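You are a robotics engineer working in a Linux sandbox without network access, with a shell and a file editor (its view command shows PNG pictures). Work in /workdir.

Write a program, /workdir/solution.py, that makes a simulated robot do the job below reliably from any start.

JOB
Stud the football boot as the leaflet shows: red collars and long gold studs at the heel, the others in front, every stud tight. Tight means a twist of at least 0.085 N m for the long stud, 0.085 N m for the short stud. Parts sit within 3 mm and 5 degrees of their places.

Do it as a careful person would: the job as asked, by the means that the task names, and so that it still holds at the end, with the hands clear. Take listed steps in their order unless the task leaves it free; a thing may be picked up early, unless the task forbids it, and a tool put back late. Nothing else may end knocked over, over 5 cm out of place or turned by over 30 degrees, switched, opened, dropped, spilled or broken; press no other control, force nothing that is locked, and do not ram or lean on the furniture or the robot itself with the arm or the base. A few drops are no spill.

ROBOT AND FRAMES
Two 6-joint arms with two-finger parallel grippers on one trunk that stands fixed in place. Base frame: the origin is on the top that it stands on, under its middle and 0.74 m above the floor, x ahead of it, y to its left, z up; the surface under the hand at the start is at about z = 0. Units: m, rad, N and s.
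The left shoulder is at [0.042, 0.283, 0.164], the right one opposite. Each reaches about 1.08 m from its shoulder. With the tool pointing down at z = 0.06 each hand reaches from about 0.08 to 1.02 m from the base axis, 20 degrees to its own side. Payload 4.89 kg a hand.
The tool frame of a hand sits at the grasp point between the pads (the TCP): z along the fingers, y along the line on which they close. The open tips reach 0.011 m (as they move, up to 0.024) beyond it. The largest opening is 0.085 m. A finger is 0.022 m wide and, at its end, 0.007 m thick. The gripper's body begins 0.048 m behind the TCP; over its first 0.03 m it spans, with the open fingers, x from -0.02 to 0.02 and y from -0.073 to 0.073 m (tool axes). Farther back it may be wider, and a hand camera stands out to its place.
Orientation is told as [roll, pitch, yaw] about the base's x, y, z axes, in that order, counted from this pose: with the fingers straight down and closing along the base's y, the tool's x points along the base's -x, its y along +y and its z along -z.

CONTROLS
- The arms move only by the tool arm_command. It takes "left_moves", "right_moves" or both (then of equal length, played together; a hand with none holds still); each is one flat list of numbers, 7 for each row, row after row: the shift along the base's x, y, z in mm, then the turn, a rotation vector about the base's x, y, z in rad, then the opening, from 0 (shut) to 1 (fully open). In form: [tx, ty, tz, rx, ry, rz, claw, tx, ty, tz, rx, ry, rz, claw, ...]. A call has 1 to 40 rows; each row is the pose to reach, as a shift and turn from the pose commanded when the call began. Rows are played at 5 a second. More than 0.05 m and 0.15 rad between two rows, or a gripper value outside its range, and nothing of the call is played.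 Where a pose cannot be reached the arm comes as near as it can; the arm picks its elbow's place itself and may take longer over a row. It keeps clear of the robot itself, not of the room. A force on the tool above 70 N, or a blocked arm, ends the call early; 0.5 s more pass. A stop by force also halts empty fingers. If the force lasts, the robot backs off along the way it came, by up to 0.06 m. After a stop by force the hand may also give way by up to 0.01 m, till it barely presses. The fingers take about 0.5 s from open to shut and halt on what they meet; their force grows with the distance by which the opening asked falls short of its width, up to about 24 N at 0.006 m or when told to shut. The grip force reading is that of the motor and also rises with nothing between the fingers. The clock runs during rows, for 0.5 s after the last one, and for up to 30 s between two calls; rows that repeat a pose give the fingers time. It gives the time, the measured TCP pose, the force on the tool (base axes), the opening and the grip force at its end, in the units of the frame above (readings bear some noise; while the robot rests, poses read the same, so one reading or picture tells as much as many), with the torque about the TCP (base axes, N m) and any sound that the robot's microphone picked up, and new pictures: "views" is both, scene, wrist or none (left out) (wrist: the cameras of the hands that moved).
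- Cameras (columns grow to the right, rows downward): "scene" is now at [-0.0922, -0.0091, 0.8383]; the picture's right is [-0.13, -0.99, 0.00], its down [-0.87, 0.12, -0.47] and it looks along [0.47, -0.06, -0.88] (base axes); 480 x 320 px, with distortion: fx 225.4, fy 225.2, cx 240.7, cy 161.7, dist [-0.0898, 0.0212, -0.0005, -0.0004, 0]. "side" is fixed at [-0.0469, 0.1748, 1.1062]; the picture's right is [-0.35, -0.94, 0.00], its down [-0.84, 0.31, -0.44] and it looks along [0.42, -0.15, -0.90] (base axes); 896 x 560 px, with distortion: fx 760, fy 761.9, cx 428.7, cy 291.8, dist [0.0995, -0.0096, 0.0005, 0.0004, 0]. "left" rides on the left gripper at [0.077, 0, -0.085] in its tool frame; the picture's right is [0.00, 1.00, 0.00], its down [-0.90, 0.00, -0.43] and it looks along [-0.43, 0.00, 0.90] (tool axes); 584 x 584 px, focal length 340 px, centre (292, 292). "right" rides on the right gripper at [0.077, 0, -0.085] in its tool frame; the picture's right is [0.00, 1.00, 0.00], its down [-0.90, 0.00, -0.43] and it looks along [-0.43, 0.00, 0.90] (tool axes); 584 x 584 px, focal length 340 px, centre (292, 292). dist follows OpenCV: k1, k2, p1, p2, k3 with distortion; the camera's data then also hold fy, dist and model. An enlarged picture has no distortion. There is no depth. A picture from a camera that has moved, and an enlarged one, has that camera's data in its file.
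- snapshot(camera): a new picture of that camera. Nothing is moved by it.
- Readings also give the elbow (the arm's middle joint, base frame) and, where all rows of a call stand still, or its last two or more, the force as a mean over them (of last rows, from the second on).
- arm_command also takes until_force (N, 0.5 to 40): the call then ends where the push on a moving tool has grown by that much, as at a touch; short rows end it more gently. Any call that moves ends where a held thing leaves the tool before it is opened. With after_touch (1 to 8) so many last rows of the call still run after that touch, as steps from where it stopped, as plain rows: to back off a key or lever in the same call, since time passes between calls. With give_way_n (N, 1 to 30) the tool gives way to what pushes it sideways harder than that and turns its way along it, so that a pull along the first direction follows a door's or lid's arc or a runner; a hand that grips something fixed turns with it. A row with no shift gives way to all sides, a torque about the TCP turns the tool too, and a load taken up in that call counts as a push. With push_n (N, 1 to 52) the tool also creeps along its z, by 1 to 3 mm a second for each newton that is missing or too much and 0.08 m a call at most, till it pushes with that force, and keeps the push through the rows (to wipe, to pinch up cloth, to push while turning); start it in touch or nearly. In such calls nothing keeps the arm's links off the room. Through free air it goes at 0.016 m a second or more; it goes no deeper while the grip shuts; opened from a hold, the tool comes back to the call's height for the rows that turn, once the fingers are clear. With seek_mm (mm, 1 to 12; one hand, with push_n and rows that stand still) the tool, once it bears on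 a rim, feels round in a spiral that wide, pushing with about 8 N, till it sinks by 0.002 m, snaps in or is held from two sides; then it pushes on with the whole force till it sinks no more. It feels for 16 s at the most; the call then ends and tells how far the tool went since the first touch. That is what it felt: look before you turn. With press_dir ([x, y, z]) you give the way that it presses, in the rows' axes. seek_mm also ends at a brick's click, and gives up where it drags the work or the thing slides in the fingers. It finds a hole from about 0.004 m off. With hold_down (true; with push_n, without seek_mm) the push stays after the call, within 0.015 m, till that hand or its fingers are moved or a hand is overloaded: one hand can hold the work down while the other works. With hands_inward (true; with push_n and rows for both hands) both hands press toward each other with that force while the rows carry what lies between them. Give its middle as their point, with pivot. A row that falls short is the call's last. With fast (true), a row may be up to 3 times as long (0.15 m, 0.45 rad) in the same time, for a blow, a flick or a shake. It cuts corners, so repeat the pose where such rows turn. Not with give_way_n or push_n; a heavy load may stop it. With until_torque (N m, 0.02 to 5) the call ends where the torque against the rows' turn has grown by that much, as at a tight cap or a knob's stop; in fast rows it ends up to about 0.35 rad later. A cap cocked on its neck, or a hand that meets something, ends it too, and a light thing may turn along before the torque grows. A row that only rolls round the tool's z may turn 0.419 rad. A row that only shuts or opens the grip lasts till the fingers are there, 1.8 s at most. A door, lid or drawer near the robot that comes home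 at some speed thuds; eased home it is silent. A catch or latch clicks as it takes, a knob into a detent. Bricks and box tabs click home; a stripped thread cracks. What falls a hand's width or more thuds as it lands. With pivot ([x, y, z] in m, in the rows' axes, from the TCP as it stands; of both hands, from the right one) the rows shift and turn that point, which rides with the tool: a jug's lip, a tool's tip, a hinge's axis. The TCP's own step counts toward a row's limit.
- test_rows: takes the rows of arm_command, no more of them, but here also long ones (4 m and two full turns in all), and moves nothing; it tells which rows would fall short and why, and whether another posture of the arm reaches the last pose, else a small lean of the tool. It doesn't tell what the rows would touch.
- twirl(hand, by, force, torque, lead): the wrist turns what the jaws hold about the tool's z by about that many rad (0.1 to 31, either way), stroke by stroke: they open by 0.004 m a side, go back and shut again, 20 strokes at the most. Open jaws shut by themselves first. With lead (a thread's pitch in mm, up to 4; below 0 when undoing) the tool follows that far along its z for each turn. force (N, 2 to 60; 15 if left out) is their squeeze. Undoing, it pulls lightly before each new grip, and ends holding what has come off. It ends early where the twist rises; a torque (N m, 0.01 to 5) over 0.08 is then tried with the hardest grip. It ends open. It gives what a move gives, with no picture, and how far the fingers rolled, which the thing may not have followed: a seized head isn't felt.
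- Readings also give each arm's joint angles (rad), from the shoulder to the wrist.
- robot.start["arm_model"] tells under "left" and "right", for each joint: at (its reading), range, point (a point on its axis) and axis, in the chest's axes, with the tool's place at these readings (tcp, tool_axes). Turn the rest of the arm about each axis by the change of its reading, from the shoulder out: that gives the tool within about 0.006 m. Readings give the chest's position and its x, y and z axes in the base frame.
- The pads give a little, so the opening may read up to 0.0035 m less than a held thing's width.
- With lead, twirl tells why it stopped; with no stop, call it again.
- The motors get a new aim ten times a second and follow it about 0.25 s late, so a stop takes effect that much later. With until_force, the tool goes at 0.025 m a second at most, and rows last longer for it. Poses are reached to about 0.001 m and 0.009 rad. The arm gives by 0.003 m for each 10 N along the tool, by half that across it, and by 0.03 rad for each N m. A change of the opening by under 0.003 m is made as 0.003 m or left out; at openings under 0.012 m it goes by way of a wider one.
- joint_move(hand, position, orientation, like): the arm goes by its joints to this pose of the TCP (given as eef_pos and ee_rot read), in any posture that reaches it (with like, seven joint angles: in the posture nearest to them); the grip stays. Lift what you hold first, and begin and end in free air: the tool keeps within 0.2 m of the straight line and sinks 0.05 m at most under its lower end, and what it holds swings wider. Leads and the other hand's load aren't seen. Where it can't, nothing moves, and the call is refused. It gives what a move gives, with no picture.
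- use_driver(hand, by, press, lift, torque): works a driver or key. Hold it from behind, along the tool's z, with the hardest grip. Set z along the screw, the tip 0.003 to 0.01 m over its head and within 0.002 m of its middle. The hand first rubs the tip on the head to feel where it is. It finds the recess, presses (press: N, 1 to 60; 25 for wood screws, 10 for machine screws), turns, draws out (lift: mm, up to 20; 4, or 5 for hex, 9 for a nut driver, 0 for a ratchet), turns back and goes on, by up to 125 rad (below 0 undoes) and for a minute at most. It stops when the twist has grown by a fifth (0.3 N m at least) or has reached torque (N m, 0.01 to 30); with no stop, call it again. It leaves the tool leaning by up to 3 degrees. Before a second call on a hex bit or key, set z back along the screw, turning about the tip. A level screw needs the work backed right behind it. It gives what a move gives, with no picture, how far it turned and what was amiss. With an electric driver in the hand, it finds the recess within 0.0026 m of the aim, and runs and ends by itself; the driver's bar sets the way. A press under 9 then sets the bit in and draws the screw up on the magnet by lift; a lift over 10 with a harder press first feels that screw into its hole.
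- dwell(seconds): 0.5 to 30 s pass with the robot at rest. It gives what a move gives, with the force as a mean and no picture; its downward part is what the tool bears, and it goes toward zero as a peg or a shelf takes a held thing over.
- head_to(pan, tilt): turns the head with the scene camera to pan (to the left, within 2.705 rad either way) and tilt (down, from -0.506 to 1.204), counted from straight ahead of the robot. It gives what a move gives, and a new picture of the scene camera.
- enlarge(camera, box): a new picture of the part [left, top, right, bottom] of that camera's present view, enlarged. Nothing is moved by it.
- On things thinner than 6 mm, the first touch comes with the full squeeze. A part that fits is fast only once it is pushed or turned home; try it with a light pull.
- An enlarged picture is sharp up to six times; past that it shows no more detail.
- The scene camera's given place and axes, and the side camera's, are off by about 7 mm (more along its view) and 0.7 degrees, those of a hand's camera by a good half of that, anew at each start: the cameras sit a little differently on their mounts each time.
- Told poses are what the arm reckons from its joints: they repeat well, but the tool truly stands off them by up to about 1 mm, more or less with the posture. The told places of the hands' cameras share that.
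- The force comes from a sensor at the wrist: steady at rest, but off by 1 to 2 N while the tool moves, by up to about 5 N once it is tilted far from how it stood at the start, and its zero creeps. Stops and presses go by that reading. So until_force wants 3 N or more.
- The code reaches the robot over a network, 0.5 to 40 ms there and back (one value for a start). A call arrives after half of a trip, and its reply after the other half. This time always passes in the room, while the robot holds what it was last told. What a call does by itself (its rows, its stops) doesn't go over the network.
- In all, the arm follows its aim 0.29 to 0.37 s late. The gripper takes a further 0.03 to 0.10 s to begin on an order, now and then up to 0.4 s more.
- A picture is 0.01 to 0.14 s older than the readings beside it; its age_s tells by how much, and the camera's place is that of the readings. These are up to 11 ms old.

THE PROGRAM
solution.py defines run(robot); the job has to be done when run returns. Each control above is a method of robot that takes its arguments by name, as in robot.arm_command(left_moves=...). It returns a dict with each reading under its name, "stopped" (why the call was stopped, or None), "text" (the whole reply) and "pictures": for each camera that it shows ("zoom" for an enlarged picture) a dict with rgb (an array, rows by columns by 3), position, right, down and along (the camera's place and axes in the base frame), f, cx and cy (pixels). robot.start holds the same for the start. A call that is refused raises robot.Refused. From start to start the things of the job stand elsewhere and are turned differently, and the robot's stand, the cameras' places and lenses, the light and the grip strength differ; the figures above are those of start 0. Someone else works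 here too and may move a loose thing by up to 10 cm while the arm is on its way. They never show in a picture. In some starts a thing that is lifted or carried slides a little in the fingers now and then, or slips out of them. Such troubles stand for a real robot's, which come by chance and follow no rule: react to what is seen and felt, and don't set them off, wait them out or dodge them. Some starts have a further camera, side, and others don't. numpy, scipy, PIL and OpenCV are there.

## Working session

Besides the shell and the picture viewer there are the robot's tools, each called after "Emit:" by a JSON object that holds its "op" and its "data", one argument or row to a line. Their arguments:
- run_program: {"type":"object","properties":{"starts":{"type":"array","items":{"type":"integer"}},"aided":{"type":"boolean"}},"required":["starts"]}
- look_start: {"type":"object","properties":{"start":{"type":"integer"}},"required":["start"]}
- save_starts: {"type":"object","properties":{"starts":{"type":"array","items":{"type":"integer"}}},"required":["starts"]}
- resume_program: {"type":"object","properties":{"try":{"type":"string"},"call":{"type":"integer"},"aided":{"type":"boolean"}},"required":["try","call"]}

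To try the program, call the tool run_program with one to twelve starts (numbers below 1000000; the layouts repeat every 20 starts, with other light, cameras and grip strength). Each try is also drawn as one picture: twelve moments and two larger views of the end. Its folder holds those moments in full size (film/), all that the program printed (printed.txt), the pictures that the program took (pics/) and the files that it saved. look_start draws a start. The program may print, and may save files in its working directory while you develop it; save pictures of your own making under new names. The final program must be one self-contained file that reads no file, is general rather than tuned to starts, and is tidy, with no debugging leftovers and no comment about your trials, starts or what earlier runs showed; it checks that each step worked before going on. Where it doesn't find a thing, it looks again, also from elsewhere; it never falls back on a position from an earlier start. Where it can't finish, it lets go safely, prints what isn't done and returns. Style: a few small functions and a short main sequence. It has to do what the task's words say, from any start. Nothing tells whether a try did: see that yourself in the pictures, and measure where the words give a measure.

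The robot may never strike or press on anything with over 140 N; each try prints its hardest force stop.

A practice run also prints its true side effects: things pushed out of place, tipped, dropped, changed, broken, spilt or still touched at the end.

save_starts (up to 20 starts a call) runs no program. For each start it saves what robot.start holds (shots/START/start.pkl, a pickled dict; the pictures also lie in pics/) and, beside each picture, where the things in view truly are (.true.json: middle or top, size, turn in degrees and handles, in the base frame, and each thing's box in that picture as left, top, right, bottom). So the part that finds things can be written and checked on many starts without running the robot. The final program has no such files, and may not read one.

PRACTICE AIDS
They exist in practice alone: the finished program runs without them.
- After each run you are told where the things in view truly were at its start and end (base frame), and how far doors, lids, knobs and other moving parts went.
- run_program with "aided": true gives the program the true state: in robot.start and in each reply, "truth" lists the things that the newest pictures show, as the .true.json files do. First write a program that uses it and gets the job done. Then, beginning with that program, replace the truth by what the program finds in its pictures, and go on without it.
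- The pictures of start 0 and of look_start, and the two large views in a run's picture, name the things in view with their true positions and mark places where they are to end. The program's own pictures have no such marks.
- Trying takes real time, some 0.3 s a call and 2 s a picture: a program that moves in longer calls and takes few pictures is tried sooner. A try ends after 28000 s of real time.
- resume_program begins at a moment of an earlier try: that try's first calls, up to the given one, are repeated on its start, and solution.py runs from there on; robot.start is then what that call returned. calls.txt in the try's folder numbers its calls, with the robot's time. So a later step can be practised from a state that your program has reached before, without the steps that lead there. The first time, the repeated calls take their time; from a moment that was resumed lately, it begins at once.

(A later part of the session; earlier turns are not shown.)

Emit:
{"op": "run_program", "data": {
  "starts": [64020,64021,64022,64023,64024,64025,64026,64027,64028,64029]
}}

```text
start 64020: the program ran to its end; ended at 1464 s after 442 calls; force stops 0; side effects: none; picture: runs/042_start64020/film.png
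truly, at the start (base frame, m): football boot middle [0.306, -0.011, 0.086], turned -74.0 degrees; red stud collar middle [0.31, 0.272, 0.014], turned -91.0 degrees; red stud collar middle [0.249, 0.183, 0.014], turned -91.0 degrees; yellow stud collar middle [0.25, 0.273, 0.014], turned -91.0 degrees; yellow stud collar middle [0.25, 0.228, 0.014], turned -91.0 degrees; yellow stud collar middle [0.31, 0.227, 0.014], turned -91.0 degrees; yellow stud collar middle [0.309, 0.182, 0.014], turned -91.0 degrees; long stud middle [0.26, -0.289, 0.025], turned -87.0 degrees; long stud middle [0.322, -0.331, 0.025], turned -87.0 degrees; short stud middle [0.258, -0.244, 0.023], turned -87.0 degrees; short stud middle [0.318, -0.241, 0.023], turned -87.0 degrees; short stud middle [0.32, -0.286, 0.023], turned -87.0 degrees; short stud middle [0.262, -0.333, 0.023], turned -87.0 degrees; boot leaflet middle [0.514, 0.36, 0.133], turned -91.0 degrees; stud board middle [0.29, -0.287, 0.01], turned -87.0 degrees
truly, at the end (base frame, m): football boot middle [0.306, -0.013, 0.086], turned -74.0 degrees; red stud collar middle [0.26, 0.076, 0.169], turned -91.0 degrees; red stud collar middle [0.301, 0.088, 0.169], turned -22.0 degrees; yellow stud collar middle [0.287, -0.049, 0.169], turned -91.0 degrees; yellow stud collar middle [0.342, -0.034, 0.169], turned -91.0 degrees; yellow stud collar middle [0.351, -0.088, 0.169], turned -92.0 degrees; yellow stud collar middle [0.308, -0.1, 0.169], turned -120.0 degrees; long stud middle [0.3, 0.088, 0.178], turned 81.0 degrees; long stud middle [0.26, 0.076, 0.178], turned 83.0 degrees; short stud middle [0.35, -0.088, 0.176], turned 82.0 degrees; short stud middle [0.308, -0.1, 0.176], turned 82.0 degrees; short stud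 middle [0.286, -0.049, 0.176], turned 82.0 degrees; short stud middle [0.342, -0.034, 0.176], turned 83.0 degrees
red collar for socket 1: it is no longer where it was seen

start 64021: the program ran to its end; ended at 1446 s after 445 calls; force stops 0; side effects: none; picture: runs/042_start64021/film.png
truly, at the start (base frame, m): football boot middle [0.352, 0.093, 0.086], turned -82.0 degrees; red stud collar middle [0.348, 0.377, 0.014], turned -171.0 degrees; red stud collar middle [0.324, 0.275, 0.014], turned -49.0 degrees; yellow stud collar middle [0.305, 0.375, 0.014], turned -90.0 degrees; yellow stud collar middle [0.305, 0.33, 0.014], turned -90.0 degrees; yellow stud collar middle [0.365, 0.33, 0.014], turned -90.0 degrees; yellow stud collar middle [0.365, 0.285, 0.014], turned -90.0 degrees; long stud middle [0.309, -0.192, 0.025], turned -88.0 degrees; long stud middle [0.371, -0.234, 0.025], turned -88.0 degrees; short stud middle [0.308, -0.147, 0.023], turned -88.0 degrees; short stud middle [0.368, -0.145, 0.023], turned -88.0 degrees; short stud middle [0.369, -0.19, 0.023], turned -88.0 degrees; short stud middle [0.311, -0.237, 0.023], turned -88.0 degrees; boot leaflet middle [0.57, 0.38, 0.133], turned -91.0 degrees; stud board middle [0.339, -0.191, 0.01], turned -88.0 degrees
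truly, at the end (base frame, m): football boot middle [0.352, 0.091, 0.086], turned -82.0 degrees; red stud collar middle [0.318, 0.186, 0.169], turned -174.0 degrees; red stud collar middle [0.36, 0.192, 0.169], turned -109.0 degrees; yellow stud collar middle [0.384, 0.065, 0.169], turned -71.0 degrees; yellow stud collar middle [0.328, 0.058, 0.169], turned -91.0 degrees; yellow stud collar middle [0.342, 0.005, 0.169], turned -119.0 degrees; yellow stud collar middle [0.385, 0.01, 0.169], turned -101.0 degrees; long stud middle [0.359, 0.191, 0.178], turned 82.0 degrees; long stud middle [0.318, 0.186, 0.178], turned 81.0 degrees; short stud middle [0.327, 0.058, 0.176], turned 81.0 degrees; short stud middle [0.385, 0.066, 0.176], turned 82.0 degrees; short stud middle [0.385, 0.01, 0.176], turned 82.0 degrees; short stud middle [0.341, 0.004, 0.176], turned 82.0 degrees
yellow collar for socket 6: it is not between the fingers

start 64022: the program ran to its end; ended at 1436 s after 432 calls; force stops 0; side effects: none; picture: runs/042_start64022/film.png
truly, at the start (base frame, m): football boot middle [0.284, 0.022, 0.086], turned -98.0 degrees; red stud collar middle [0.315, 0.325, 0.014], turned -90.0 degrees; red stud collar middle [0.255, 0.235, 0.014], turned -90.0 degrees; yellow stud collar middle [0.255, 0.325, 0.014], turned -90.0 degrees; yellow stud collar middle [0.243, 0.273, 0.014], turned -170.0 degrees; yellow stud collar middle [0.315, 0.28, 0.014], turned -90.0 degrees; yellow stud collar middle [0.315, 0.235, 0.014], turned -90.0 degrees; long stud middle [0.307, -0.283, 0.025], turned -91.0 degrees; short stud middle [0.248, -0.193, 0.023], turned -91.0 degrees; short stud middle [0.308, -0.193, 0.023], turned -91.0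 degrees; short stud middle [0.308, -0.238, 0.023], turned -91.0 degrees; short stud middle [0.247, -0.283, 0.023], turned -91.0 degrees; boot leaflet middle [0.494, 0.334, 0.133], turned -97.0 degrees; collar board middle [0.285, 0.28, 0.005], turned -90.0 degrees
truly, at the end (base frame, m): football boot middle [0.284, 0.02, 0.086], turned -97.0 degrees; red stud collar middle [0.318, 0.115, 0.169], turned -90.0 degrees; red stud collar middle [0.277, 0.12, 0.169], turned -91.0 degrees; yellow stud collar middle [0.252, -0.061, 0.169], turned -90.0 degrees; yellow stud collar middle [0.252, -0.006, 0.169], turned -170.0 degrees; yellow stud collar middle [0.31, -0.013, 0.169], turned -90.0 degrees; yellow stud collar middle [0.295, -0.067, 0.169], turned -119.0 degrees; long stud middle [0.276, 0.12, 0.178], turned 83.0 degrees; long stud middle [0.318, 0.115, 0.178], turned 83.0 degrees; short stud middle [0.252, -0.006, 0.176], turned 22.0 degrees; short stud middle [0.309, -0.013, 0.176], turned 84.0 degrees; short stud middle [0.295, -0.067, 0.176], turned 82.0 degrees; short stud middle [0.251, -0.061, 0.176], turned 83.0 degrees

start 64023: the program ran to its end; ended at 1445 s after 428 calls; force stops 0; side effects: none; picture: runs/042_start64023/film.png
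truly, at the start (base frame, m): football boot middle [0.287, 0.008, 0.086], turned 157.0 degrees; red stud collar middle [0.317, 0.306, 0.014], turned -95.0 degrees; red stud collar middle [0.249, 0.222, 0.014], turned -95.0 degrees; yellow stud collar middle [0.257, 0.312, 0.014], turned -95.0 degrees; yellow stud collar middle [0.253, 0.267, 0.014], turned -95.0 degrees; yellow stud collar middle [0.313, 0.262, 0.014], turned -95.0 degrees; yellow stud collar middle [0.308, 0.217, 0.014], turned -95.0 degrees; long stud middle [0.259, -0.219, 0.025], turned -84.0 degrees; long stud middle [0.323, -0.258, 0.025], turned -84.0 degrees; short stud middle [0.254, -0.175, 0.023], turned -84.0 degrees; short stud middle [0.314, -0.169, 0.023], turned -84.0 degrees; short stud middle [0.319, -0.214, 0.023], turned -84.0 degrees; short stud middle [0.263, -0.264, 0.023], turned -84.0 degrees; boot leaflet middle [0.488, 0.351, 0.133], turned -88.0 degrees; stud board middle [0.289, -0.217, 0.01], turned -84.0 degrees
truly, at the end (base frame, m): football boot middle [0.286, 0.008, 0.086], turned 157.0 degrees; red stud collar middle [0.384, -0.01, 0.169], turned -96.0 degrees; red stud collar middle [0.369, -0.049, 0.169], turned -96.0 degrees; yellow stud collar middle [0.248, -0.007, 0.169], turned -80.0 degrees; yellow stud collar middle [0.199, 0.021, 0.169], turned -95.0 degrees; yellow stud collar middle [0.269, 0.047, 0.169], turned -95.0 degrees; yellow stud collar middle [0.216, 0.061, 0.169], turned -96.0 degrees; long stud middle [0.384, -0.011, 0.178], turned 86.0 degrees; long stud middle [0.368, -0.049, 0.178], turned 86.0 degrees; short stud middle [0.247, -0.007, 0.176], turned 86.0 degrees; short stud middle [0.269, 0.046, 0.176], turned 86.0 degrees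; short stud middle [0.216, 0.061, 0.176], turned 85.0 degrees; short stud middle [0.199, 0.02, 0.176], turned 86.0 degrees

start 64024: the program ran to its end; ended at 1425 s after 449 calls; force stops 0; side effects: none; picture: runs/042_start64024/film.png
truly, at the start (base frame, m): football boot middle [0.275, 0.132, 0.086], turned -74.0 degrees; red stud collar middle [0.312, 0.441, 0.014], turned -4.0 degrees; red stud collar middle [0.255, 0.335, 0.014], turned -90.0 degrees; yellow stud collar middle [0.255, 0.425, 0.014], turned -90.0 degrees; yellow stud collar middle [0.255, 0.38, 0.014], turned -90.0 degrees; yellow stud collar middle [0.301, 0.373, 0.014], turned -25.0 degrees; yellow stud collar middle [0.315, 0.335, 0.014], turned -90.0 degrees; long stud middle [0.257, -0.112, 0.025], turned -97.0 degrees; long stud middle [0.311, -0.164, 0.025], turned -97.0 degrees; short stud middle [0.263, -0.068, 0.023], turned -97.0 degrees; short stud middle [0.322, -0.075, 0.023], turned -97.0 degrees; short stud middle [0.317, -0.12, 0.023], turned -97.0 degrees; short stud middle [0.251, -0.157, 0.023], turned -97.0 degrees; stud board middle [0.287, -0.116, 0.01], turned -97.0 degrees
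truly, at the end (base frame, m): football boot middle [0.275, 0.13, 0.086], turned -74.0 degrees; red stud collar middle [0.229, 0.219, 0.169], turned -4.0 degrees; red stud collar middle [0.268, 0.231, 0.169], turned -96.0 degrees; yellow stud collar middle [0.256, 0.094, 0.169], turned -91.0 degrees; yellow stud collar middle [0.311, 0.11, 0.169], turned -90.0 degrees; yellow stud collar middle [0.278, 0.043, 0.169], turned -27.0 degrees; yellow stud collar middle [0.32, 0.055, 0.169], turned -90.0 degrees; long stud middle [0.228, 0.219, 0.178], turned 84.0 degrees; long stud middle [0.269, 0.23, 0.178], turned 83.0 degrees; short stud middle [0.311, 0.109, 0.176], turned 22.0 degrees; short stud middle [0.256, 0.094, 0.176], turned 23.0 degrees; short stud middle [0.32, 0.055, 0.176], turned 81.0 degrees; short stud middle [0.277, 0.043, 0.176], turned 82.0 degrees
red collar for socket 1: it is no longer where it was seen

start 64025: the program ran to its end; ended at 1440 s after 438 calls; force stops 0; side effects: none; picture: runs/042_start64025/film.png
truly, at the start (base frame, m): football boot middle [0.208, 0.033, 0.086], turned -128.0 degrees; red stud collar middle [0.265, 0.325, 0.014], turned -90.0 degrees; red stud collar middle [0.205, 0.235, 0.014], turned -90.0 degrees; yellow stud collar middle [0.194, 0.344, 0.014], turned -47.0 degrees; yellow stud collar middle [0.205, 0.28, 0.014], turned -90.0 degrees; yellow stud collar middle [0.265, 0.28, 0.014], turned -90.0 degrees; yellow stud collar middle [0.263, 0.219, 0.014], turned -94.0 degrees; long stud middle [0.211, -0.238, 0.025], turned -90.0 degrees; long stud middle [0.271, -0.283, 0.025], turned -90.0 degrees; short stud middle [0.211, -0.193, 0.023], turned -90.0 degrees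; short stud middle [0.271, -0.193, 0.023], turned -90.0 degrees; short stud middle [0.271, -0.238, 0.023], turned -90.0 degrees; short stud middle [0.211, -0.283, 0.023], turned -90.0 degrees; boot leaflet middle [0.464, 0.374, 0.133], turned -90.0 degrees
truly, at the end (base frame, m): football boot middle [0.207, 0.032, 0.086], turned -128.0 degrees; red stud collar middle [0.284, 0.097, 0.169], turned -90.0 degrees; red stud collar middle [0.251, 0.122, 0.169], turned -91.0 degrees; yellow stud collar middle [0.173, -0.049, 0.169], turned -32.0 degrees; yellow stud collar middle [0.212, -0.009, 0.169], turned -61.0 degrees; yellow stud collar middle [0.166, 0.025, 0.169], turned -90.0 degrees; yellow stud collar middle [0.139, -0.022, 0.169], turned -65.0 degrees; long stud middle [0.25, 0.122, 0.178], turned 84.0 degrees; long stud middle [0.284, 0.097, 0.178], turned 83.0 degrees; short stud middle [0.173, -0.049, 0.176], turned 83.0 degrees; short stud middle [0.166, 0.026, 0.176], turned 83.0 degrees; short stud middle [0.138, -0.022, 0.176], turned 82.0 degrees; short stud middle [0.212, -0.01, 0.176], turned 23.0 degrees

start 64026: the program ran to its end; ended at 1430 s after 429 calls; force stops 0; side effects: none; picture: runs/042_start64026/film.png
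truly, at the start (base frame, m): football boot middle [0.301, -0.006, 0.086], turned -87.0 degrees; red stud collar middle [0.31, 0.329, 0.014], turned -92.0 degrees; red stud collar middle [0.248, 0.241, 0.014], turned -92.0 degrees; yellow stud collar middle [0.25, 0.331, 0.014], turned -92.0 degrees; yellow stud collar middle [0.249, 0.286, 0.014], turned -92.0 degrees; yellow stud collar middle [0.309, 0.284, 0.014], turned -92.0 degrees; yellow stud collar middle [0.308, 0.239, 0.014], turned -92.0 degrees; long stud middle [0.25, -0.245, 0.025], turned -84.0 degrees; long stud middle [0.314, -0.284, 0.025], turned -84.0 degrees; short stud middle [0.246, -0.201, 0.023], turned -84.0 degrees; short stud middle [0.305, -0.195, 0.023], turned -84.0 degrees; short stud middle [0.31, -0.239, 0.023], turned -84.0 degrees; short stud middle [0.255, -0.29, 0.023], turned -84.0 degrees; boot leaflet middle [0.516, 0.339, 0.133], turned -87.0 degrees; collar board middle [0.279, 0.285, 0.005], turned -92.0 degrees
truly, at the end (base frame, m): football boot middle [0.3, -0.007, 0.086], turned -87.0 degrees; red stud collar middle [0.275, 0.089, 0.169], turned -92.0 degrees; red stud collar middle [0.317, 0.091, 0.169], turned -92.0 degrees; yellow stud collar middle [0.283, -0.094, 0.169], turned -95.0 degrees; yellow stud collar middle [0.326, -0.091, 0.169], turned -93.0 degrees; yellow stud collar middle [0.331, -0.036, 0.169], turned -92.0 degrees; yellow stud collar middle [0.274, -0.039, 0.169], turned -91.0 degrees; long stud middle [0.275, 0.089, 0.178], turned 82.0 degrees; long stud middle [0.317, 0.091, 0.178], turned 81.0 degrees; short stud middle [0.326, -0.091, 0.176], turned 83.0 degrees; short stud middle [0.273, -0.039, 0.176], turned 8.0 degrees;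 short stud middle [0.283, -0.093, 0.176], turned 82.0 degrees; short stud middle [0.331, -0.036, 0.176], turned 83.0 degrees

start 64027: the program ran to its end; ended at 1460 s after 443 calls; force stops 0; side effects: none; picture: runs/042_start64027/film.png
truly, at the start (base frame, m): football boot middle [0.357, 0.09, 0.086], turned -1.0 degrees; red stud collar middle [0.364, 0.3, 0.014], turned -89.0 degrees; red stud collar middle [0.306, 0.21, 0.014], turned -89.0 degrees; yellow stud collar middle [0.312, 0.304, 0.014], turned 56.0 degrees; yellow stud collar middle [0.305, 0.255, 0.014], turned -89.0 degrees; yellow stud collar middle [0.365, 0.255, 0.014], turned -89.0 degrees; yellow stud collar middle [0.366, 0.21, 0.014], turned -89.0 degrees; long stud middle [0.296, -0.219, 0.025], turned -90.0 degrees; long stud middle [0.356, -0.264, 0.025], turned -90.0 degrees; short stud middle [0.296, -0.174, 0.023], turned -90.0 degrees; short stud middle [0.356, -0.174, 0.023], turned -90.0 degrees; short stud middle [0.356, -0.219, 0.023], turned -90.0 degrees; short stud middle [0.296, -0.264, 0.023], turned -90.0 degrees; boot leaflet middle [0.568, 0.398, 0.133], turned -92.0 degrees; stud board middle [0.326, -0.219, 0.01], turned -90.0 degrees
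truly, at the end (base frame, m): football boot middle [0.357, 0.089, 0.086], turned -2.0 degrees; red stud collar middle [0.26, 0.112, 0.169], turned -91.0 degrees; red stud collar middle [0.259, 0.071, 0.169], turned -60.0 degrees; yellow stud collar middle [0.441, 0.065, 0.169], turned 56.0 degrees; yellow stud collar middle [0.386, 0.059, 0.169], turned -89.0 degrees; yellow stud collar middle [0.442, 0.108, 0.169], turned -89.0 degrees; yellow stud collar middle [0.388, 0.117, 0.169], turned -22.0 degrees; long stud middle [0.258, 0.071, 0.178], turned 81.0 degrees; long stud middle [0.259, 0.113, 0.178], turned 82.0 degrees; short stud middle [0.441, 0.064, 0.176], turned 82.0 degrees; short stud middle [0.386, 0.059, 0.176], turned 82.0 degrees; short stud middle [0.388, 0.117, 0.176], turned 81.0 degrees; short stud middle [0.442, 0.108, 0.176], turned 80.0 degrees
yellow collar for socket 3: the fingers came down on something

start 64028: the program ran to its end; ended at 1410 s after 437 calls; force stops 0; side effects: none; picture: runs/042_start64028/film.png
truly, at the start (base frame, m): football boot middle [0.308, 0.009, 0.086], turned 167.0 degrees; red stud collar middle [0.349, 0.283, 0.014], turned -108.0 degrees; red stud collar middle [0.315, 0.185, 0.014], turned 159.0 degrees; yellow stud collar middle [0.303, 0.267, 0.014], turned -91.0 degrees; yellow stud collar middle [0.302, 0.222, 0.014], turned -91.0 degrees; yellow stud collar middle [0.362, 0.221, 0.014], turned -91.0 degrees; yellow stud collar middle [0.361, 0.176, 0.014], turned -91.0 degrees; long stud middle [0.305, -0.268, 0.025], turned -90.0 degrees; long stud middle [0.364, -0.314, 0.025], turned -90.0 degrees; short stud middle [0.305, -0.223, 0.023], turned -90.0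 degrees; short stud middle [0.365, -0.224, 0.023], turned -90.0 degrees; short stud middle [0.365, -0.269, 0.023], turned -90.0 degrees; short stud middle [0.304, -0.313, 0.023], turned -90.0 degrees; boot leaflet middle [0.571, 0.339, 0.133], turned -90.0 degrees; stud board middle [0.335, -0.269, 0.01], turned -90.0 degrees; collar board middle [0.332, 0.221, 0.005], turned -91.0 degrees
truly, at the end (base frame, m): football boot middle [0.306, 0.009, 0.086], turned 167.0 degrees; red stud collar middle [0.406, 0.008, 0.169], turned -109.0 degrees; red stud collar middle [0.397, -0.033, 0.169], turned 158.0 degrees; yellow stud collar middle [0.283, 0.044, 0.169], turned -92.0 degrees; yellow stud collar middle [0.27, -0.012, 0.169], turned -92.0 degrees; yellow stud collar middle [0.219, 0.006, 0.169], turned -92.0 degrees; yellow stud collar middle [0.228, 0.049, 0.169], turned -92.0 degrees; long stud middle [0.397, -0.033, 0.178], turned 83.0 degrees; long stud middle [0.406, 0.008, 0.178], turned 84.0 degrees; short stud middle [0.228, 0.049, 0.176], turned 54.0 degrees; short stud middle [0.283, 0.044, 0.176], turned 83.0 degrees; short stud middle [0.218, 0.006, 0.176], turned 83.0 degrees; short stud middle [0.27, -0.013, 0.176], turned 84.0 degrees
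Not done: the short stud for socket 6.

start 64029: the program ran to its end; ended at 1394 s after 436 calls; force stops 0; side effects: none; picture: runs/042_start64029/film.png
truly, at the start (base frame, m): football boot middle [0.237, -0.024, 0.086], turned -95.0 degrees; red stud collar middle [0.259, 0.278, 0.014], turned -86.0 degrees; red stud collar middle [0.206, 0.184, 0.014], turned -86.0 degrees; yellow stud collar middle [0.199, 0.274, 0.014], turned -86.0 degrees; yellow stud collar middle [0.202, 0.229, 0.014], turned -86.0 degrees; yellow stud collar middle [0.258, 0.241, 0.014], turned 34.0 degrees; yellow stud collar middle [0.265, 0.189, 0.014], turned -86.0 degrees; long stud middle [0.202, -0.262, 0.025], turned -96.0 degrees; long stud middle [0.257, -0.313, 0.025], turned -96.0 degrees; short stud middle [0.206, -0.217, 0.023], turned -96.0 degrees; short stud middle [0.266, -0.223, 0.023], turned -96.0 degrees; short stud middle [0.262, -0.268, 0.023], turned -96.0 degrees; short stud middle [0.197, -0.306, 0.023], turned -96.0 degrees; boot leaflet middle [0.448, 0.345, 0.133], turned -91.0 degrees; collar board middle [0.232, 0.231, 0.005], turned -86.0 degrees
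truly, at the end (base frame, m): football boot middle [0.237, -0.025, 0.086], turned -95.0 degrees; red stud collar middle [0.224, 0.074, 0.169], turned -86.0 degrees; red stud collar middle [0.266, 0.071, 0.169], turned -72.0 degrees; yellow stud collar middle [0.206, -0.052, 0.169], turned -77.0 degrees; yellow stud collar middle [0.209, -0.108, 0.169], turned -70.0 degrees; yellow stud collar middle [0.264, -0.057, 0.169], turned 34.0 degrees; yellow stud collar middle [0.253, -0.111, 0.169], turned -116.0 degrees; long stud middle [0.266, 0.071, 0.178], turned 24.0 degrees; long stud middle [0.224, 0.074, 0.178], turned 88.0 degrees; short stud middle [0.208, -0.108, 0.176], turned -36.0 degrees; short stud middle [0.206, -0.053, 0.176], turned 84.0 degrees; short stud middle [0.252, -0.112, 0.176], turned 84.0 degrees; short stud middle [0.264, -0.057, 0.176], turned 24.0 degrees
```

```bash
cd /workdir && ls runs/042_start64028 && tail -45 runs/042_start64028/calls.txt | cut -c1-420
```

```text
calls.txt
film
film.png
pics
printed.txt
solution.py
393 1213.9 s arm_command
394 1213.9 s snapshot
395 1214.0 s enlarge
396 1214.2 s test_rows
397 1216.1 s arm_command
398 1223.5 s arm_command
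399 1223.5 s enlarge
400 1224.7 s arm_command
401 1226.4 s arm_command
402 1227.4 s arm_command
403 1227.4 s enlarge
404 1228.7 s arm_command
405 1229.9 s arm_command
406 1231.7 s arm_command
407 1233.7 s arm_command
408 1233.7 s test_rows
409 1236.1 s arm_command
410 1236.1 s enlarge
411 1237.2 s arm_command
412 1238.5 s arm_command
413 1242.3 s arm_command
414 1243.4 s arm_command
415 1244.6 s arm_command
416 1245.6 s arm_command
417 1293.4 s twirl
418 1295.0 s arm_command
419 1342.5 s twirl
420 1343.5 s arm_command
421 1388.1 s twirl
422 1389.3 s arm_command
423 1390.3 s arm_command
424 1391.3 s arm_command
425 1392.4 s arm_command
426 1393.4 s arm_command
427 1394.4 s arm_command
428 1395.4 s arm_command
429 1396.4 s arm_command
430 1397.4 s arm_command
431 1398.4 s arm_command
432 1399.4 s arm_command
433 1400.6 s arm_command
434 1401.8 s arm_command
435 1402.8 s arm_command
436 1405.8 s arm_command
437 1409.6 s arm_command
```

View /workdir/runs/042_start64028/film.png

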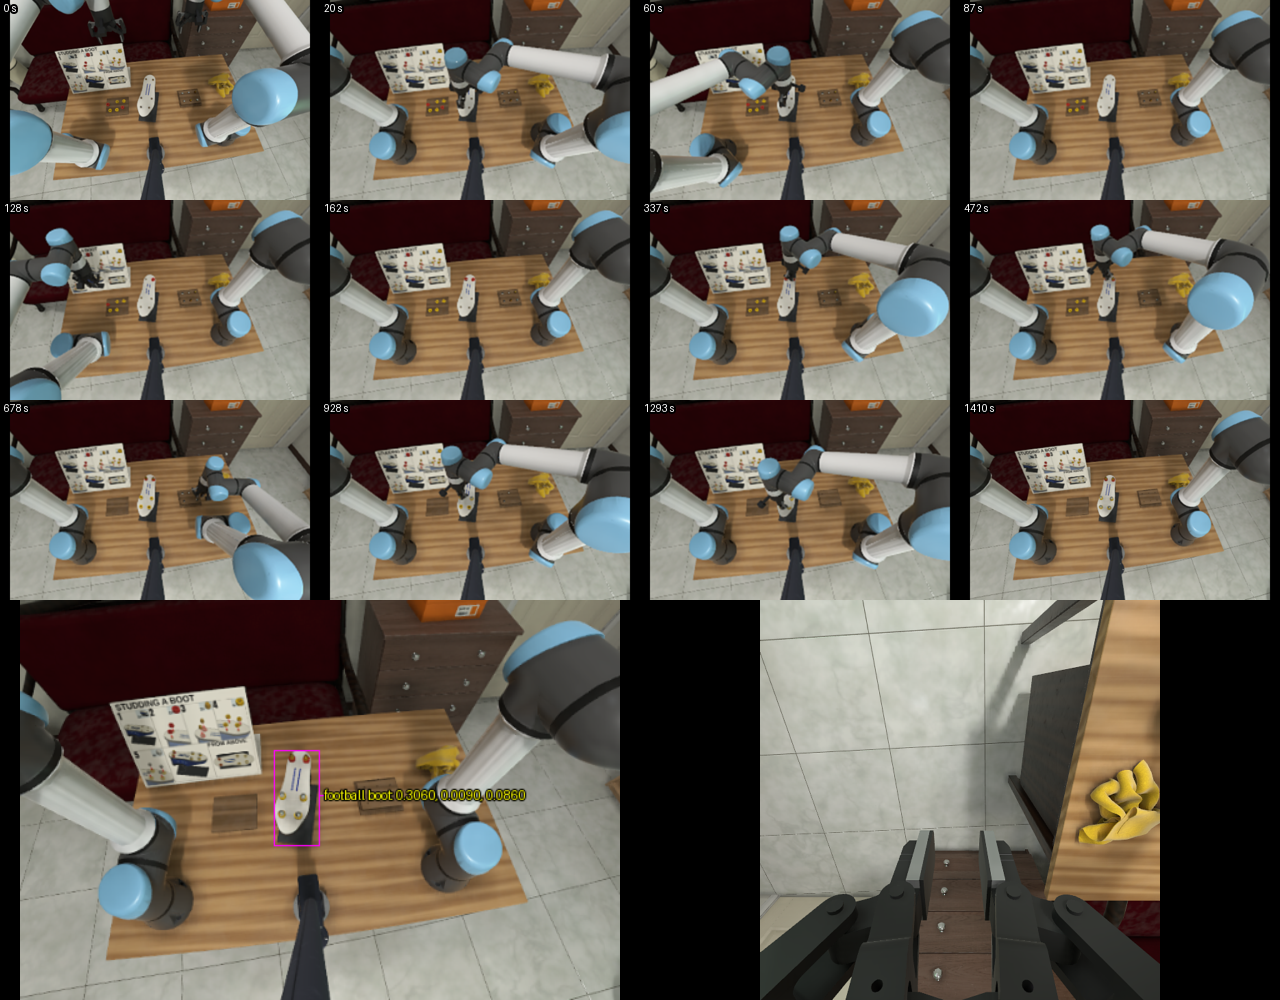

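```bash
cd /workdir && cat > solution.py <<'EOF'
import numpy as np
def run(robot):
    r = robot.start
    print('start', r['right_torque'], r['right_force'], r['right_width'], r['right_ee_rot'], r['right_eef_pos'])
    r = robot.twirl(hand='right', by=4*np.pi, force=15, torque=0.18, lead=0.8)
    print(r['text'][:900])
    def mv(rz, c):
        r = robot.arm_command(right_moves=[0,0,0,0,0,rz,c]*2)
        print(rz, c, 'tq', r['right_torque'], 'F', r['right_force'], 'w', r['right_width'], r['right_finger_force'], 'yaw', r['right_ee_rot'], r['stopped'])
        return r
    mv(0, 0)
    for i in range(25):
        mv(-0.03, 0)
EOF
```

```text
(no output)
```

Emit:
{"op": "resume_program", "data": {
  "try": "042_start64028",
  "call": 420
}}

```text
start 64028: the program ran to its end; ended at 1414 s after 27 calls; force stops 0; side effects: footy stud2 is still touched; picture: runs/043_start64028/film.png
truly, at the start (base frame, m): football boot middle [0.308, 0.009, 0.086], turned 167.0 degrees; red stud collar middle [0.349, 0.283, 0.014], turned -108.0 degrees; red stud collar middle [0.315, 0.185, 0.014], turned 159.0 degrees; yellow stud collar middle [0.303, 0.267, 0.014], turned -91.0 degrees; yellow stud collar middle [0.302, 0.222, 0.014], turned -91.0 degrees; yellow stud collar middle [0.362, 0.221, 0.014], turned -91.0 degrees; yellow stud collar middle [0.361, 0.176, 0.014], turned -91.0 degrees; long stud middle [0.305, -0.268, 0.025], turned -90.0 degrees; long stud middle [0.364, -0.314, 0.025], turned -90.0 degrees; short stud middle [0.305, -0.223, 0.023], turned -90.0 degrees; short stud middle [0.365, -0.224, 0.023], turned -90.0 degrees; short stud middle [0.365, -0.269, 0.023], turned -90.0 degrees; short stud middle [0.304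, -0.313, 0.023], turned -90.0 degrees; boot leaflet middle [0.571, 0.339, 0.133], turned -90.0 degrees; stud board middle [0.335, -0.269, 0.01], turned -90.0 degrees; collar board middle [0.332, 0.221, 0.005], turned -91.0 degrees
truly, at the end (base frame, m): football boot middle [0.306, 0.009, 0.086], turned 167.0 degrees; red stud collar middle [0.406, 0.008, 0.169], turned -109.0 degrees; red stud collar middle [0.397, -0.033, 0.169], turned 158.0 degrees; yellow stud collar middle [0.284, 0.044, 0.169], turned -92.0 degrees; yellow stud collar middle [0.27, -0.012, 0.169], turned -92.0 degrees; yellow stud collar middle [0.219, 0.006, 0.169], turned -92.0 degrees; yellow stud collar middle [0.228, 0.049, 0.169], turned -92.0 degrees; long stud middle [0.397, -0.033, 0.178], turned 83.0 degrees; long stud middle [0.406, 0.008, 0.178], turned 84.0 degrees; short stud middle [0.228, 0.049, 0.176], turned 79.0 degrees; short stud middle [0.283, 0.044, 0.176], turned 83.0 degrees; short stud middle [0.218, 0.006, 0.176], turned 83.0 degrees; short stud middle [0.27, -0.013, 0.176], turned 84.0 degrees; collar board middle [0.332, 0.221, 0.005], turned -91.0 degrees; stud board middle [0.335, -0.269, 0.01], turned -90.0 degrees
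, -0.03, 0.02] F [0.0, -1.2, 0.5] w 0.014 25.3 yaw [-0.003, -0.007, 0.928] None
-0.03 0 tq [0.16, -0.02, 0.14] F [-0.1, -1.2, 0.1] w 0.014 26.0 yaw [-0.002, -0.009, 0.905] None
-0.03 0 tq [-0.02, -0.1, 0.18] F [-0.2, -0.7, 0.4] w 0.0144 25.6 yaw [-0.002, -0.009, 0.873] None
-0.03 0 tq [0.15, 0.0, 0.17] F [0.0, -1.0, 0.2] w 0.0144 26.0 yaw [-0.002, -0.009, 0.848] None
-0.03 0 tq [0.03, -0.04, 0.17] F [-0.6, -1.0, 0.6] w 0.0144 26.1 yaw [-0.003, -0.009, 0.815] None
-0.03 0 tq [0.07, 0.03, 0.16] F [0.6, -0.7, 0.2] w 0.0148 26.1 yaw [-0.002, -0.009, 0.782] None
-0.03 0 tq [0.0, -0.04, 0.17] F [-0.3, -0.2, -0.4] w 0.0148 26.2 yaw [-0.003, -0.009, 0.754] None
-0.03 0 tq [0.06, -0.03, 0.13] F [0.2, -1.2, 0.1] w 0.0148 25.7 yaw [-0.003, -0.009, 0.721] None
-0.03 0 tq [0.05, -0.06, 0.13] F [-0.4, -0.8, 0.4] w 0.0151 26.1 yaw [-0.004, -0.009, 0.693] None
-0.03 0 tq [0.05, -0.05, 0.18] F [0.2, -0.6, 0.0] w 0.0151 25.7 yaw [-0.003, -0.008, 0.663] None
-0.03 0 tq [0.08, -0.01, 0.12] F [-0.1, -0.9, -0.1] w 0.0151 25.3 yaw [-0.004, -0.009, 0.629] None
-0.03 0 tq [0.05, -0.04, 0.17] F [-0.2, -0.9, 0.0] w 0.0157 25.8 yaw [-0.004, -0.009, 0.604] None
-0.03 0 tq [0.05, -0.08, 0.12] F [-0.1, -1.0, 0.1] w 0.0157 25.8 yaw [-0.003, -0.008, 0.571] None
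-0.03 0 tq [0.15, -0.02, 0.16] F [0.0, -1.3, 0.4] w 0.0157 25.9 yaw [-0.003, -0.009, 0.543] None
-0.03 0 tq [0.19, -0.02, 0.07] F [-0.1, -1.3, 0.0] w 0.0157 25.8 yaw [-0.003, -0.009, 0.51] None
-0.03 0 tq [0.09, -0.02, 0.08] F [0.2, -0.7, -0.5] w 0.0157 26.1 yaw [-0.003, -0.009, 0.484] None
-0.03 0 tq [0.0, -0.07, 0.09] F [-0.2, -0.4, 0.1] w 0.016 26.0 yaw [-0.004, -0.009, 0.454] None
-0.03 0 tq [0.03, -0.02, 0.11] F [0.2, -1.0, 0.2] w 0.016 25.3 yaw [-0.003, -0.009, 0.42] None
-0.03 0 tq [0.14, -0.01, 0.08] F [-0.1, -0.6, 0.1] w 0.016 25.8 yaw [-0.004, -0.009, 0.393] None
-0.03 0 tq [0.05, 0.0, 0.1] F [0.2, -0.6, -0.1] w 0.016 26.1 yaw [-0.002, -0.009, 0.36] None
-0.03 0 tq [0.15, 0.04, 0.01] F [0.3, -1.0, 0.0] w 0.016 26.1 yaw [-0.002, -0.009, 0.332] None
-0.03 0 tq [0.12, 0.0, 0.07] F [0.5, -0.6, -0.2] w 0.016 25.6 yaw [-0.002, -0.009, 0.302] None
-0.03 0 tq [0.15, -0.04, 0.04] F [-0.3, -1.2, -0.6] w 0.016 25.3 yaw [-0.002, -0.009, 0.269] None
-0.03 0 tq [0.05, -0.12, 0.01] F [2.7, -0.8, -0.1] w 0.016 26.1 yaw [-0.002, -0.012, 0.242] None
-0.03 0 tq [0.09, -0.02, 0.02] F [-0.4, -1.0, 0.4] w 0.016 25.6 yaw [-0.003, -0.013, 0.206] None
-0.03 0 tq [0.05, -0.05, 0.0] F [-0.1, -0.6, 0.3] w 0.0157 25.6 yaw [-0.002, -0.012, 0.18] None
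```

```bash
cd /workdir && cp work/s8.py solution.py; head -c 1800 runs/043_start64028/printed.txt
```

```text
start [0.06, 0.03, 0.01] [0.2, -0.6, -0.3] 0.0248 [0.002, -0.005, -1.07] [0.2284, 0.0492, 0.2002]
t: 1387.2
left_eef_pos: [0.2503, 0.9, 0.3997]
left_ee_rot: [0.0, -0.002, -0.002]
left_force: [1.8, -0.7, -0.6]
left_mean force: [1.66, -0.43, -0.52]
left_torque: [0.07, 0.24, 0.02]
left_width: 0.0308
left_finger_force: 0.0
left_joint angles: [-1.457, 0.024, 0.0, 1.412, 1.436, 1.569, -1.459]
left_elbow: [0.068, 0.4291, 0.5893]
right_eef_pos: [0.2282, 0.0494, 0.1987]
right_ee_rot: [-0.003, -0.009, 0.928]
right_force: [-0.2, -0.5, -0.4]
right_mean force: [-0.2, -0.35, -0.09]
right_torque: [0.06, -0.03, 0.01]
right_width: 0.022
right_finger_force: 0.0
right_joint angles: [0.956, 0.037, 0.0, 1.923, 1.969, 1.574, 0.028]
right_elbow: [0.063, -0.4029, 0.589]
chest position: [0.0001, 0.0001, 0.164]
chest axes: [[1.0, 0.0, 0.0], [0.0, 1.0, 0.0], [0.0, 0.0, 1.0]]
head pan, tilt: [-0.122, 1.091]
fingers rolled: 8.29
strokes: 5
stopped: the twist at the wrist rose to the torque asked for
0 0 tq [0.07, -0.03, 0.02] F [0.0, -1.2, 0.5] w 0.014 25.3 yaw [-0.003, -0.007, 0.928] None
-0.03 0 tq [0.16, -0.02, 0.14] F [-0.1, -1.2, 0.1] w 0.014 26.0 yaw [-0.002, -0.009, 0.905] None
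-0.03 0 tq [-0.02, -0.1, 0.18] F [-0.2, -0.7, 0.4] w 0.0144 25.6 yaw [-0.002, -0.009, 0.873] None
-0.03 0 tq [0.15, 0.0, 0.17] F [0.0, -1.0, 0.2] w 0.0144 26.0 yaw [-0.002, -0.009, 0.848] None
-0.03 0 tq [0.03, -0.04, 0.17] F [-0.6, -1.0, 0.6] w 0.0144 26.1 yaw [-0.003, -0.009, 0.815] None
-0.03 0 tq [0.07, 0.03, 0.16] F [0.6, -0.7, 0.2] w 0.0148 26.1 yaw [-0.002, -0.009, 0.782] None
-0.03 0 tq [0.0, -0.04, 0.17] F [-0.3, -0.2, -0.4] w 0.0148 26.2 yaw [-0.003, -0.009, 0.754] None
-0.03 0 tq [0.06, -0.03, 0.13] F [0.2, -1.2, 0.1] w 0.0148 25.7 yaw [-0.003, -0.009, 0.721] None
-0.03 0 tq [0.05, -0.06, 0.13] F [-0.4, -0.
```

```bash
cd /workdir && grep -n twirl runs/042_start64028/calls.txt | awk '{print $0}' | head -30; python3 - <<'EOF'
import glob
for f in sorted(glob.glob('/workdir/runs/042_*/calls.txt')):
    L=[l.split() for l in open(f) if l[0].isdigit()]
    out=[]
    for i,l in enumerate(L):
        if l[3]=='twirl' and not (L[i+2][3]=='twirl'):
            # count following 1.0s commands
            n=0;j=i+2
            while abs(float(L[j][1])-float(L[j-1][1])-1.0)<0.12: n+=1;j+=1
            out.append((round(float(l[1])-float(L[i-1][1]),1),n))
    print(f.split('/')[-2],out)
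EOF
cat > solution.py <<'EOF'
import numpy as np
def run(robot):
    r = robot.start
    print('start', r['t'], r.get('text','')[-200:], r['right_torque'], r['right_force'], r['right_width'], r['right_ee_rot'], r['right_eef_pos'])
    def mv(rz, c):
        r = robot.arm_command(right_moves=[0,0,0,0,0,rz,c]*2)
        print(rz, 'tq', r['right_torque'][2], 'w', r['right_width'], r['right_finger_force'], 'yaw', r['right_ee_rot'][2], r['stopped'], [l for l in r['text'].split('\n') if 'sound' in l])
        return r
    mv(0, 0)
    for i in range(10):
        mv(-0.03, 0)
    mv(0, 0.3)
EOF
```

```text
130:130 245.5 s twirl
132:132 293.6 s twirl
134:134 337.1 s twirl
166:166 425.5 s twirl
168:168 472.4 s twirl
170:170 517.2 s twirl
309:309 747.9 s twirl
311:311 796.3 s twirl
313:313 841.1 s twirl
345:345 928.0 s twirl
347:347 976.8 s twirl
349:349 1021.1 s twirl
381:381 1109.2 s twirl
383:383 1158.5 s twirl
385:385 1204.0 s twirl
417:417 1293.4 s twirl
419:419 1342.5 s twirl
421:421 1388.1 s twirl
042_start64020 [(44.0, 4), (44.5, 4), (43.8, 4), (44.1, 4), (44.6, 4), (45.2, 4)]
042_start64021 [(43.7, 4), (43.0, 4), (44.0, 4), (43.0, 4), (43.1, 4), (43.4, 4)]
042_start64022 [(44.8, 4), (42.9, 4), (44.4, 4), (43.0, 4), (44.6, 5), (43.7, 4)]
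042_start64023 [(44.9, 2), (44.6, 4), (44.3, 4), (44.0, 4), (44.8, 4), (44.5, 4)]
042_start64024 [(42.1, 4), (42.8, 4), (42.6, 4), (42.6, 4), (42.3, 5), (42.6, 4)]
042_start64025 [(43.2, 4), (44.4, 4), (44.5, 4), (43.4, 4), (44.5, 4), (45.3, 4)]
042_start64026 [(43.7, 4), (43.8, 4), (43.9, 4), (44.7, 1), (44.2, 4), (44.5, 4)]
042_start64027 [(44.8, 4), (43.0, 4), (44.2, 4), (43.6, 4), (44.1, 4), (43.5, 4)]
042_start64028 [(42.5, 4), (43.8, 4), (43.8, 4), (43.3, 4), (44.5, 4), (44.6, 10)]
042_start64029 [(42.8, 5), (41.9, 4), (42.7, 4), (42.8, 4), (42.6, 4), (43.6, 4)]
```

Emit:
{"op": "resume_program", "data": {
  "try": "042_start64028",
  "call": 421
}}

```text
start 64028: the program ran to its end; ended at 1401 s after 12 calls; force stops 0; side effects: none; picture: runs/044_start64028/film.png
truly, at the start (base frame, m): football boot middle [0.308, 0.009, 0.086], turned 167.0 degrees; red stud collar middle [0.349, 0.283, 0.014], turned -108.0 degrees; red stud collar middle [0.315, 0.185, 0.014], turned 159.0 degrees; yellow stud collar middle [0.303, 0.267, 0.014], turned -91.0 degrees; yellow stud collar middle [0.302, 0.222, 0.014], turned -91.0 degrees; yellow stud collar middle [0.362, 0.221, 0.014], turned -91.0 degrees; yellow stud collar middle [0.361, 0.176, 0.014], turned -91.0 degrees; long stud middle [0.305, -0.268, 0.025], turned -90.0 degrees; long stud middle [0.364, -0.314, 0.025], turned -90.0 degrees; short stud middle [0.305, -0.223, 0.023], turned -90.0 degrees; short stud middle [0.365, -0.224, 0.023], turned -90.0 degrees; short stud middle [0.365, -0.269, 0.023], turned -90.0 degrees; short stud middle [0.304, -0.313, 0.023], turned -90.0 degrees; boot leaflet middle [0.571, 0.339, 0.133], turned -90.0 degrees; stud board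 middle [0.335, -0.269, 0.01], turned -90.0 degrees; collar board middle [0.332, 0.221, 0.005], turned -91.0 degrees
truly, at the end (base frame, m): football boot middle [0.306, 0.009, 0.086], turned 167.0 degrees; red stud collar middle [0.406, 0.008, 0.169], turned -109.0 degrees; red stud collar middle [0.397, -0.033, 0.169], turned 158.0 degrees; yellow stud collar middle [0.283, 0.044, 0.169], turned -92.0 degrees; yellow stud collar middle [0.27, -0.012, 0.169], turned -92.0 degrees; yellow stud collar middle [0.219, 0.006, 0.169], turned -92.0 degrees; yellow stud collar middle [0.228, 0.049, 0.169], turned -92.0 degrees; long stud middle [0.397, -0.033, 0.178], turned 83.0 degrees; long stud middle [0.406, 0.008, 0.178], turned 84.0 degrees; short stud middle [0.228, 0.049, 0.176], turned 54.0 degrees; short stud middle [0.283, 0.044, 0.176], turned 83.0 degrees; short stud middle [0.218, 0.006, 0.176], turned 83.0 degrees; short stud middle [0.27, -0.013, 0.176], turned 84.0 degrees; collar board middle [0.332, 0.221, 0.005], turned -91.0 degrees; stud board middle [0.335, -0.269, 0.01], turned -90.0 degrees
start 1388.1 01, 0.164]
chest axes: [[1.0, 0.0, 0.0], [0.0, 1.0, 0.0], [0.0, 0.0, 1.0]]
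head pan, tilt: [-0.122, 1.091]
fingers rolled: 8.604
strokes: 5
stopped: the twist at the wrist rose to the torque asked for [0.09, -0.03, 0.0] [-0.1, -0.7, -0.1] 0.022 [-0.002, -0.014, 0.679] [0.2278, 0.0494, 0.1982]
0 tq 0.0 w 0.014 25.9 yaw 0.679 None []
-0.03 tq 0.05 w 0.014 26.0 yaw 0.654 None []
-0.03 tq 0.08 w 0.014 26.0 yaw 0.627 None []
-0.03 tq 0.06 w 0.014 25.9 yaw 0.597 None []
-0.03 tq 0.05 w 0.014 25.6 yaw 0.567 None []
-0.03 tq 0.1 w 0.014 25.5 yaw 0.536 None []
-0.03 tq 0.06 w 0.014 26.1 yaw 0.508 None []
-0.03 tq 0.07 w 0.014 25.5 yaw 0.471 None []
-0.03 tq 0.05 w 0.014 25.5 yaw 0.447 None []
-0.03 tq 0.09 w 0.014 26.1 yaw 0.417 None []
-0.03 tq 0.08 w 0.014 25.7 yaw 0.386 None []
0 tq -0.01 w 0.0259 0.0 yaw 0.386 None []
```

```bash
cd /workdir && cp solution.py work/probe1.py; cp work/s8.py solution.py; cat runs/044_start64028/printed.txt
```

```text
start 1388.1 01, 0.164]
chest axes: [[1.0, 0.0, 0.0], [0.0, 1.0, 0.0], [0.0, 0.0, 1.0]]
head pan, tilt: [-0.122, 1.091]
fingers rolled: 8.604
strokes: 5
stopped: the twist at the wrist rose to the torque asked for [0.09, -0.03, 0.0] [-0.1, -0.7, -0.1] 0.022 [-0.002, -0.014, 0.679] [0.2278, 0.0494, 0.1982]
0 tq 0.0 w 0.014 25.9 yaw 0.679 None []
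-0.03 tq 0.05 w 0.014 26.0 yaw 0.654 None []
-0.03 tq 0.08 w 0.014 26.0 yaw 0.627 None []
-0.03 tq 0.06 w 0.014 25.9 yaw 0.597 None []
-0.03 tq 0.05 w 0.014 25.6 yaw 0.567 None []
-0.03 tq 0.1 w 0.014 25.5 yaw 0.536 None []
-0.03 tq 0.06 w 0.014 26.1 yaw 0.508 None []
-0.03 tq 0.07 w 0.014 25.5 yaw 0.471 None []
-0.03 tq 0.05 w 0.014 25.5 yaw 0.447 None []
-0.03 tq 0.09 w 0.014 26.1 yaw 0.417 None []
-0.03 tq 0.08 w 0.014 25.7 yaw 0.386 None []
0 tq -0.01 w 0.0259 0.0 yaw 0.386 None []
```

```bash
cd /workdir && cat > solution.py <<'EOF'
import numpy as np
def run(robot):
    r = robot.start
    print([k for k in r])
    print(r.get('text','')[-420:])
    def mv(rz, c, show=True):
        r = robot.arm_command(right_moves=[0,0,0,0,0,rz,c]*2)
        if show: print(rz, r['right_torque'][2], r['right_width'], r['right_ee_rot'][2], r['stopped'], r['text'].split('head pan')[1][24:], end=' | ')
        return r
    mv(0, 0)
    for i in range(24):
        mv(-0.08, 0)
    mv(0, 0.3)
    r = robot.twirl(hand='right', by=2*np.pi, force=15, torque=0.18, lead=0.8)
    print(r['text'][-150:])
EOF
```

```text
(no output)
```

Emit:
{"op": "resume_program", "data": {
  "try": "042_start64028",
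  "call": 421
}}

```text
start 64028: the program ran to its end; ended at 1426 s after 27 calls; force stops 0; side effects: none; picture: runs/045_start64028/film.png
truly, at the start (base frame, m): football boot middle [0.308, 0.009, 0.086], turned 167.0 degrees; red stud collar middle [0.349, 0.283, 0.014], turned -108.0 degrees; red stud collar middle [0.315, 0.185, 0.014], turned 159.0 degrees; yellow stud collar middle [0.303, 0.267, 0.014], turned -91.0 degrees; yellow stud collar middle [0.302, 0.222, 0.014], turned -91.0 degrees; yellow stud collar middle [0.362, 0.221, 0.014], turned -91.0 degrees; yellow stud collar middle [0.361, 0.176, 0.014], turned -91.0 degrees; long stud middle [0.305, -0.268, 0.025], turned -90.0 degrees; long stud middle [0.364, -0.314, 0.025], turned -90.0 degrees; short stud middle [0.305, -0.223, 0.023], turned -90.0 degrees; short stud middle [0.365, -0.224, 0.023], turned -90.0 degrees; short stud middle [0.365, -0.269, 0.023], turned -90.0 degrees; short stud middle [0.304, -0.313, 0.023], turned -90.0 degrees; boot leaflet middle [0.571, 0.339, 0.133], turned -90.0 degrees; stud board middle [0.335, -0.269, 0.01], turned -90.0 degrees; collar board middle [0.332, 0.221, 0.005], turned -91.0 degrees
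truly, at the end (base frame, m): football boot middle [0.306, 0.009, 0.086], turned 168.0 degrees; red stud collar middle [0.406, 0.008, 0.169], turned -109.0 degrees; red stud collar middle [0.397, -0.033, 0.169], turned 158.0 degrees; yellow stud collar middle [0.283, 0.044, 0.169], turned -92.0 degrees; yellow stud collar middle [0.27, -0.013, 0.169], turned -91.0 degrees; yellow stud collar middle [0.218, 0.006, 0.169], turned -92.0 degrees; yellow stud collar middle [0.228, 0.049, 0.169], turned -94.0 degrees; long stud middle [0.397, -0.033, 0.178], turned 83.0 degrees; long stud middle [0.406, 0.008, 0.178], turned 84.0 degrees; short stud middle [0.227, 0.049, 0.176], turned 17.0 degrees; short stud middle [0.283, 0.044, 0.176], turned 84.0 degrees; short stud middle [0.218, 0.006, 0.176], turned 83.0 degrees; short stud middle [0.27, -0.013, 0.176], turned 84.0 degrees; collar board middle [0.332, 0.221, 0.005], turned -91.0 degrees; stud board middle [0.335, -0.269, 0.01], turned -90.0 degrees
['stopped', 'text', 't', 'left_eef_pos', 'left_ee_rot', 'left_force', 'left_mean force', 'left_torque', 'left_width', 'left_finger_force', 'left_joint angles', 'left_elbow', 'right_eef_pos', 'right_ee_rot', 'right_force', 'right_mean force', 'right_torque', 'right_width', 'right_finger_force', 'right_joint angles', 'right_elbow', 'chest position', 'chest axes', 'head pan, tilt', 'fingers rolled', 'strokes', 'pictures', 'arm_model']
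, 0.01]
right_torque: [0.09, -0.03, 0.0]
right_width: 0.022
right_finger_force: 0.0
right_joint angles: [0.958, 0.037, 0.0, 1.927, 1.976, 1.576, 0.279]
right_elbow: [0.0632, -0.4041, 0.5889]
chest position: [0.0001, 0.0001, 0.164]
chest axes: [[1.0, 0.0, 0.0], [0.0, 1.0, 0.0], [0.0, 0.0, 1.0]]
head pan, tilt: [-0.122, 1.091]
fingers rolled: 8.604
strokes: 5
stopped: the twist at the wrist rose to the torque asked for
0 0.0 0.014 0.679 None  | -0.08 0.05 0.014 0.606 None  | -0.08 0.08 0.014 0.527 None  | -0.08 0.09 0.014 0.445 None  | -0.08 0.07 0.014 0.365 None  | -0.08 0.06 0.014 0.288 None  | -0.08 0.08 0.014 0.207 None  | -0.08 0.14 0.014 0.127 None  | -0.08 0.11 0.014 0.049 None  | -0.08 0.12 0.014 -0.03 None  | -0.08 0.19 0.0144 -0.113 None  | -0.08 0.09 0.0148 -0.195 None  | -0.08 0.07 0.0148 -0.272 None  | -0.08 0.07 0.0148 -0.353 None  | -0.08 0.06 0.0151 -0.433 None  | -0.08 0.06 0.0157 -0.513 None  | -0.08 0.07 0.0157 -0.593 None  | -0.08 0.07 0.016 -0.674 None  | -0.08 0.04 0.016 -0.754 None  | -0.08 0.01 0.016 -0.838 None  | -0.08 0.02 0.0157 -0.915 None  | -0.08 -0.05 0.0157 -0.995 None  | -0.08 -0.04 0.0151 -1.075 None  | -0.08 -0.08 0.0148 -1.157 None  | -0.08 -0.05 0.014 -1.239 None  | 0 0.0 0.0259 -1.239 None  | , 0.0], [0.0, 0.0, 1.0]]
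head pan, tilt: [-0.122, 1.091]
fingers rolled: 0.017
strokes: 2
stopped: the twist at the wrist rose to the torque asked for
```

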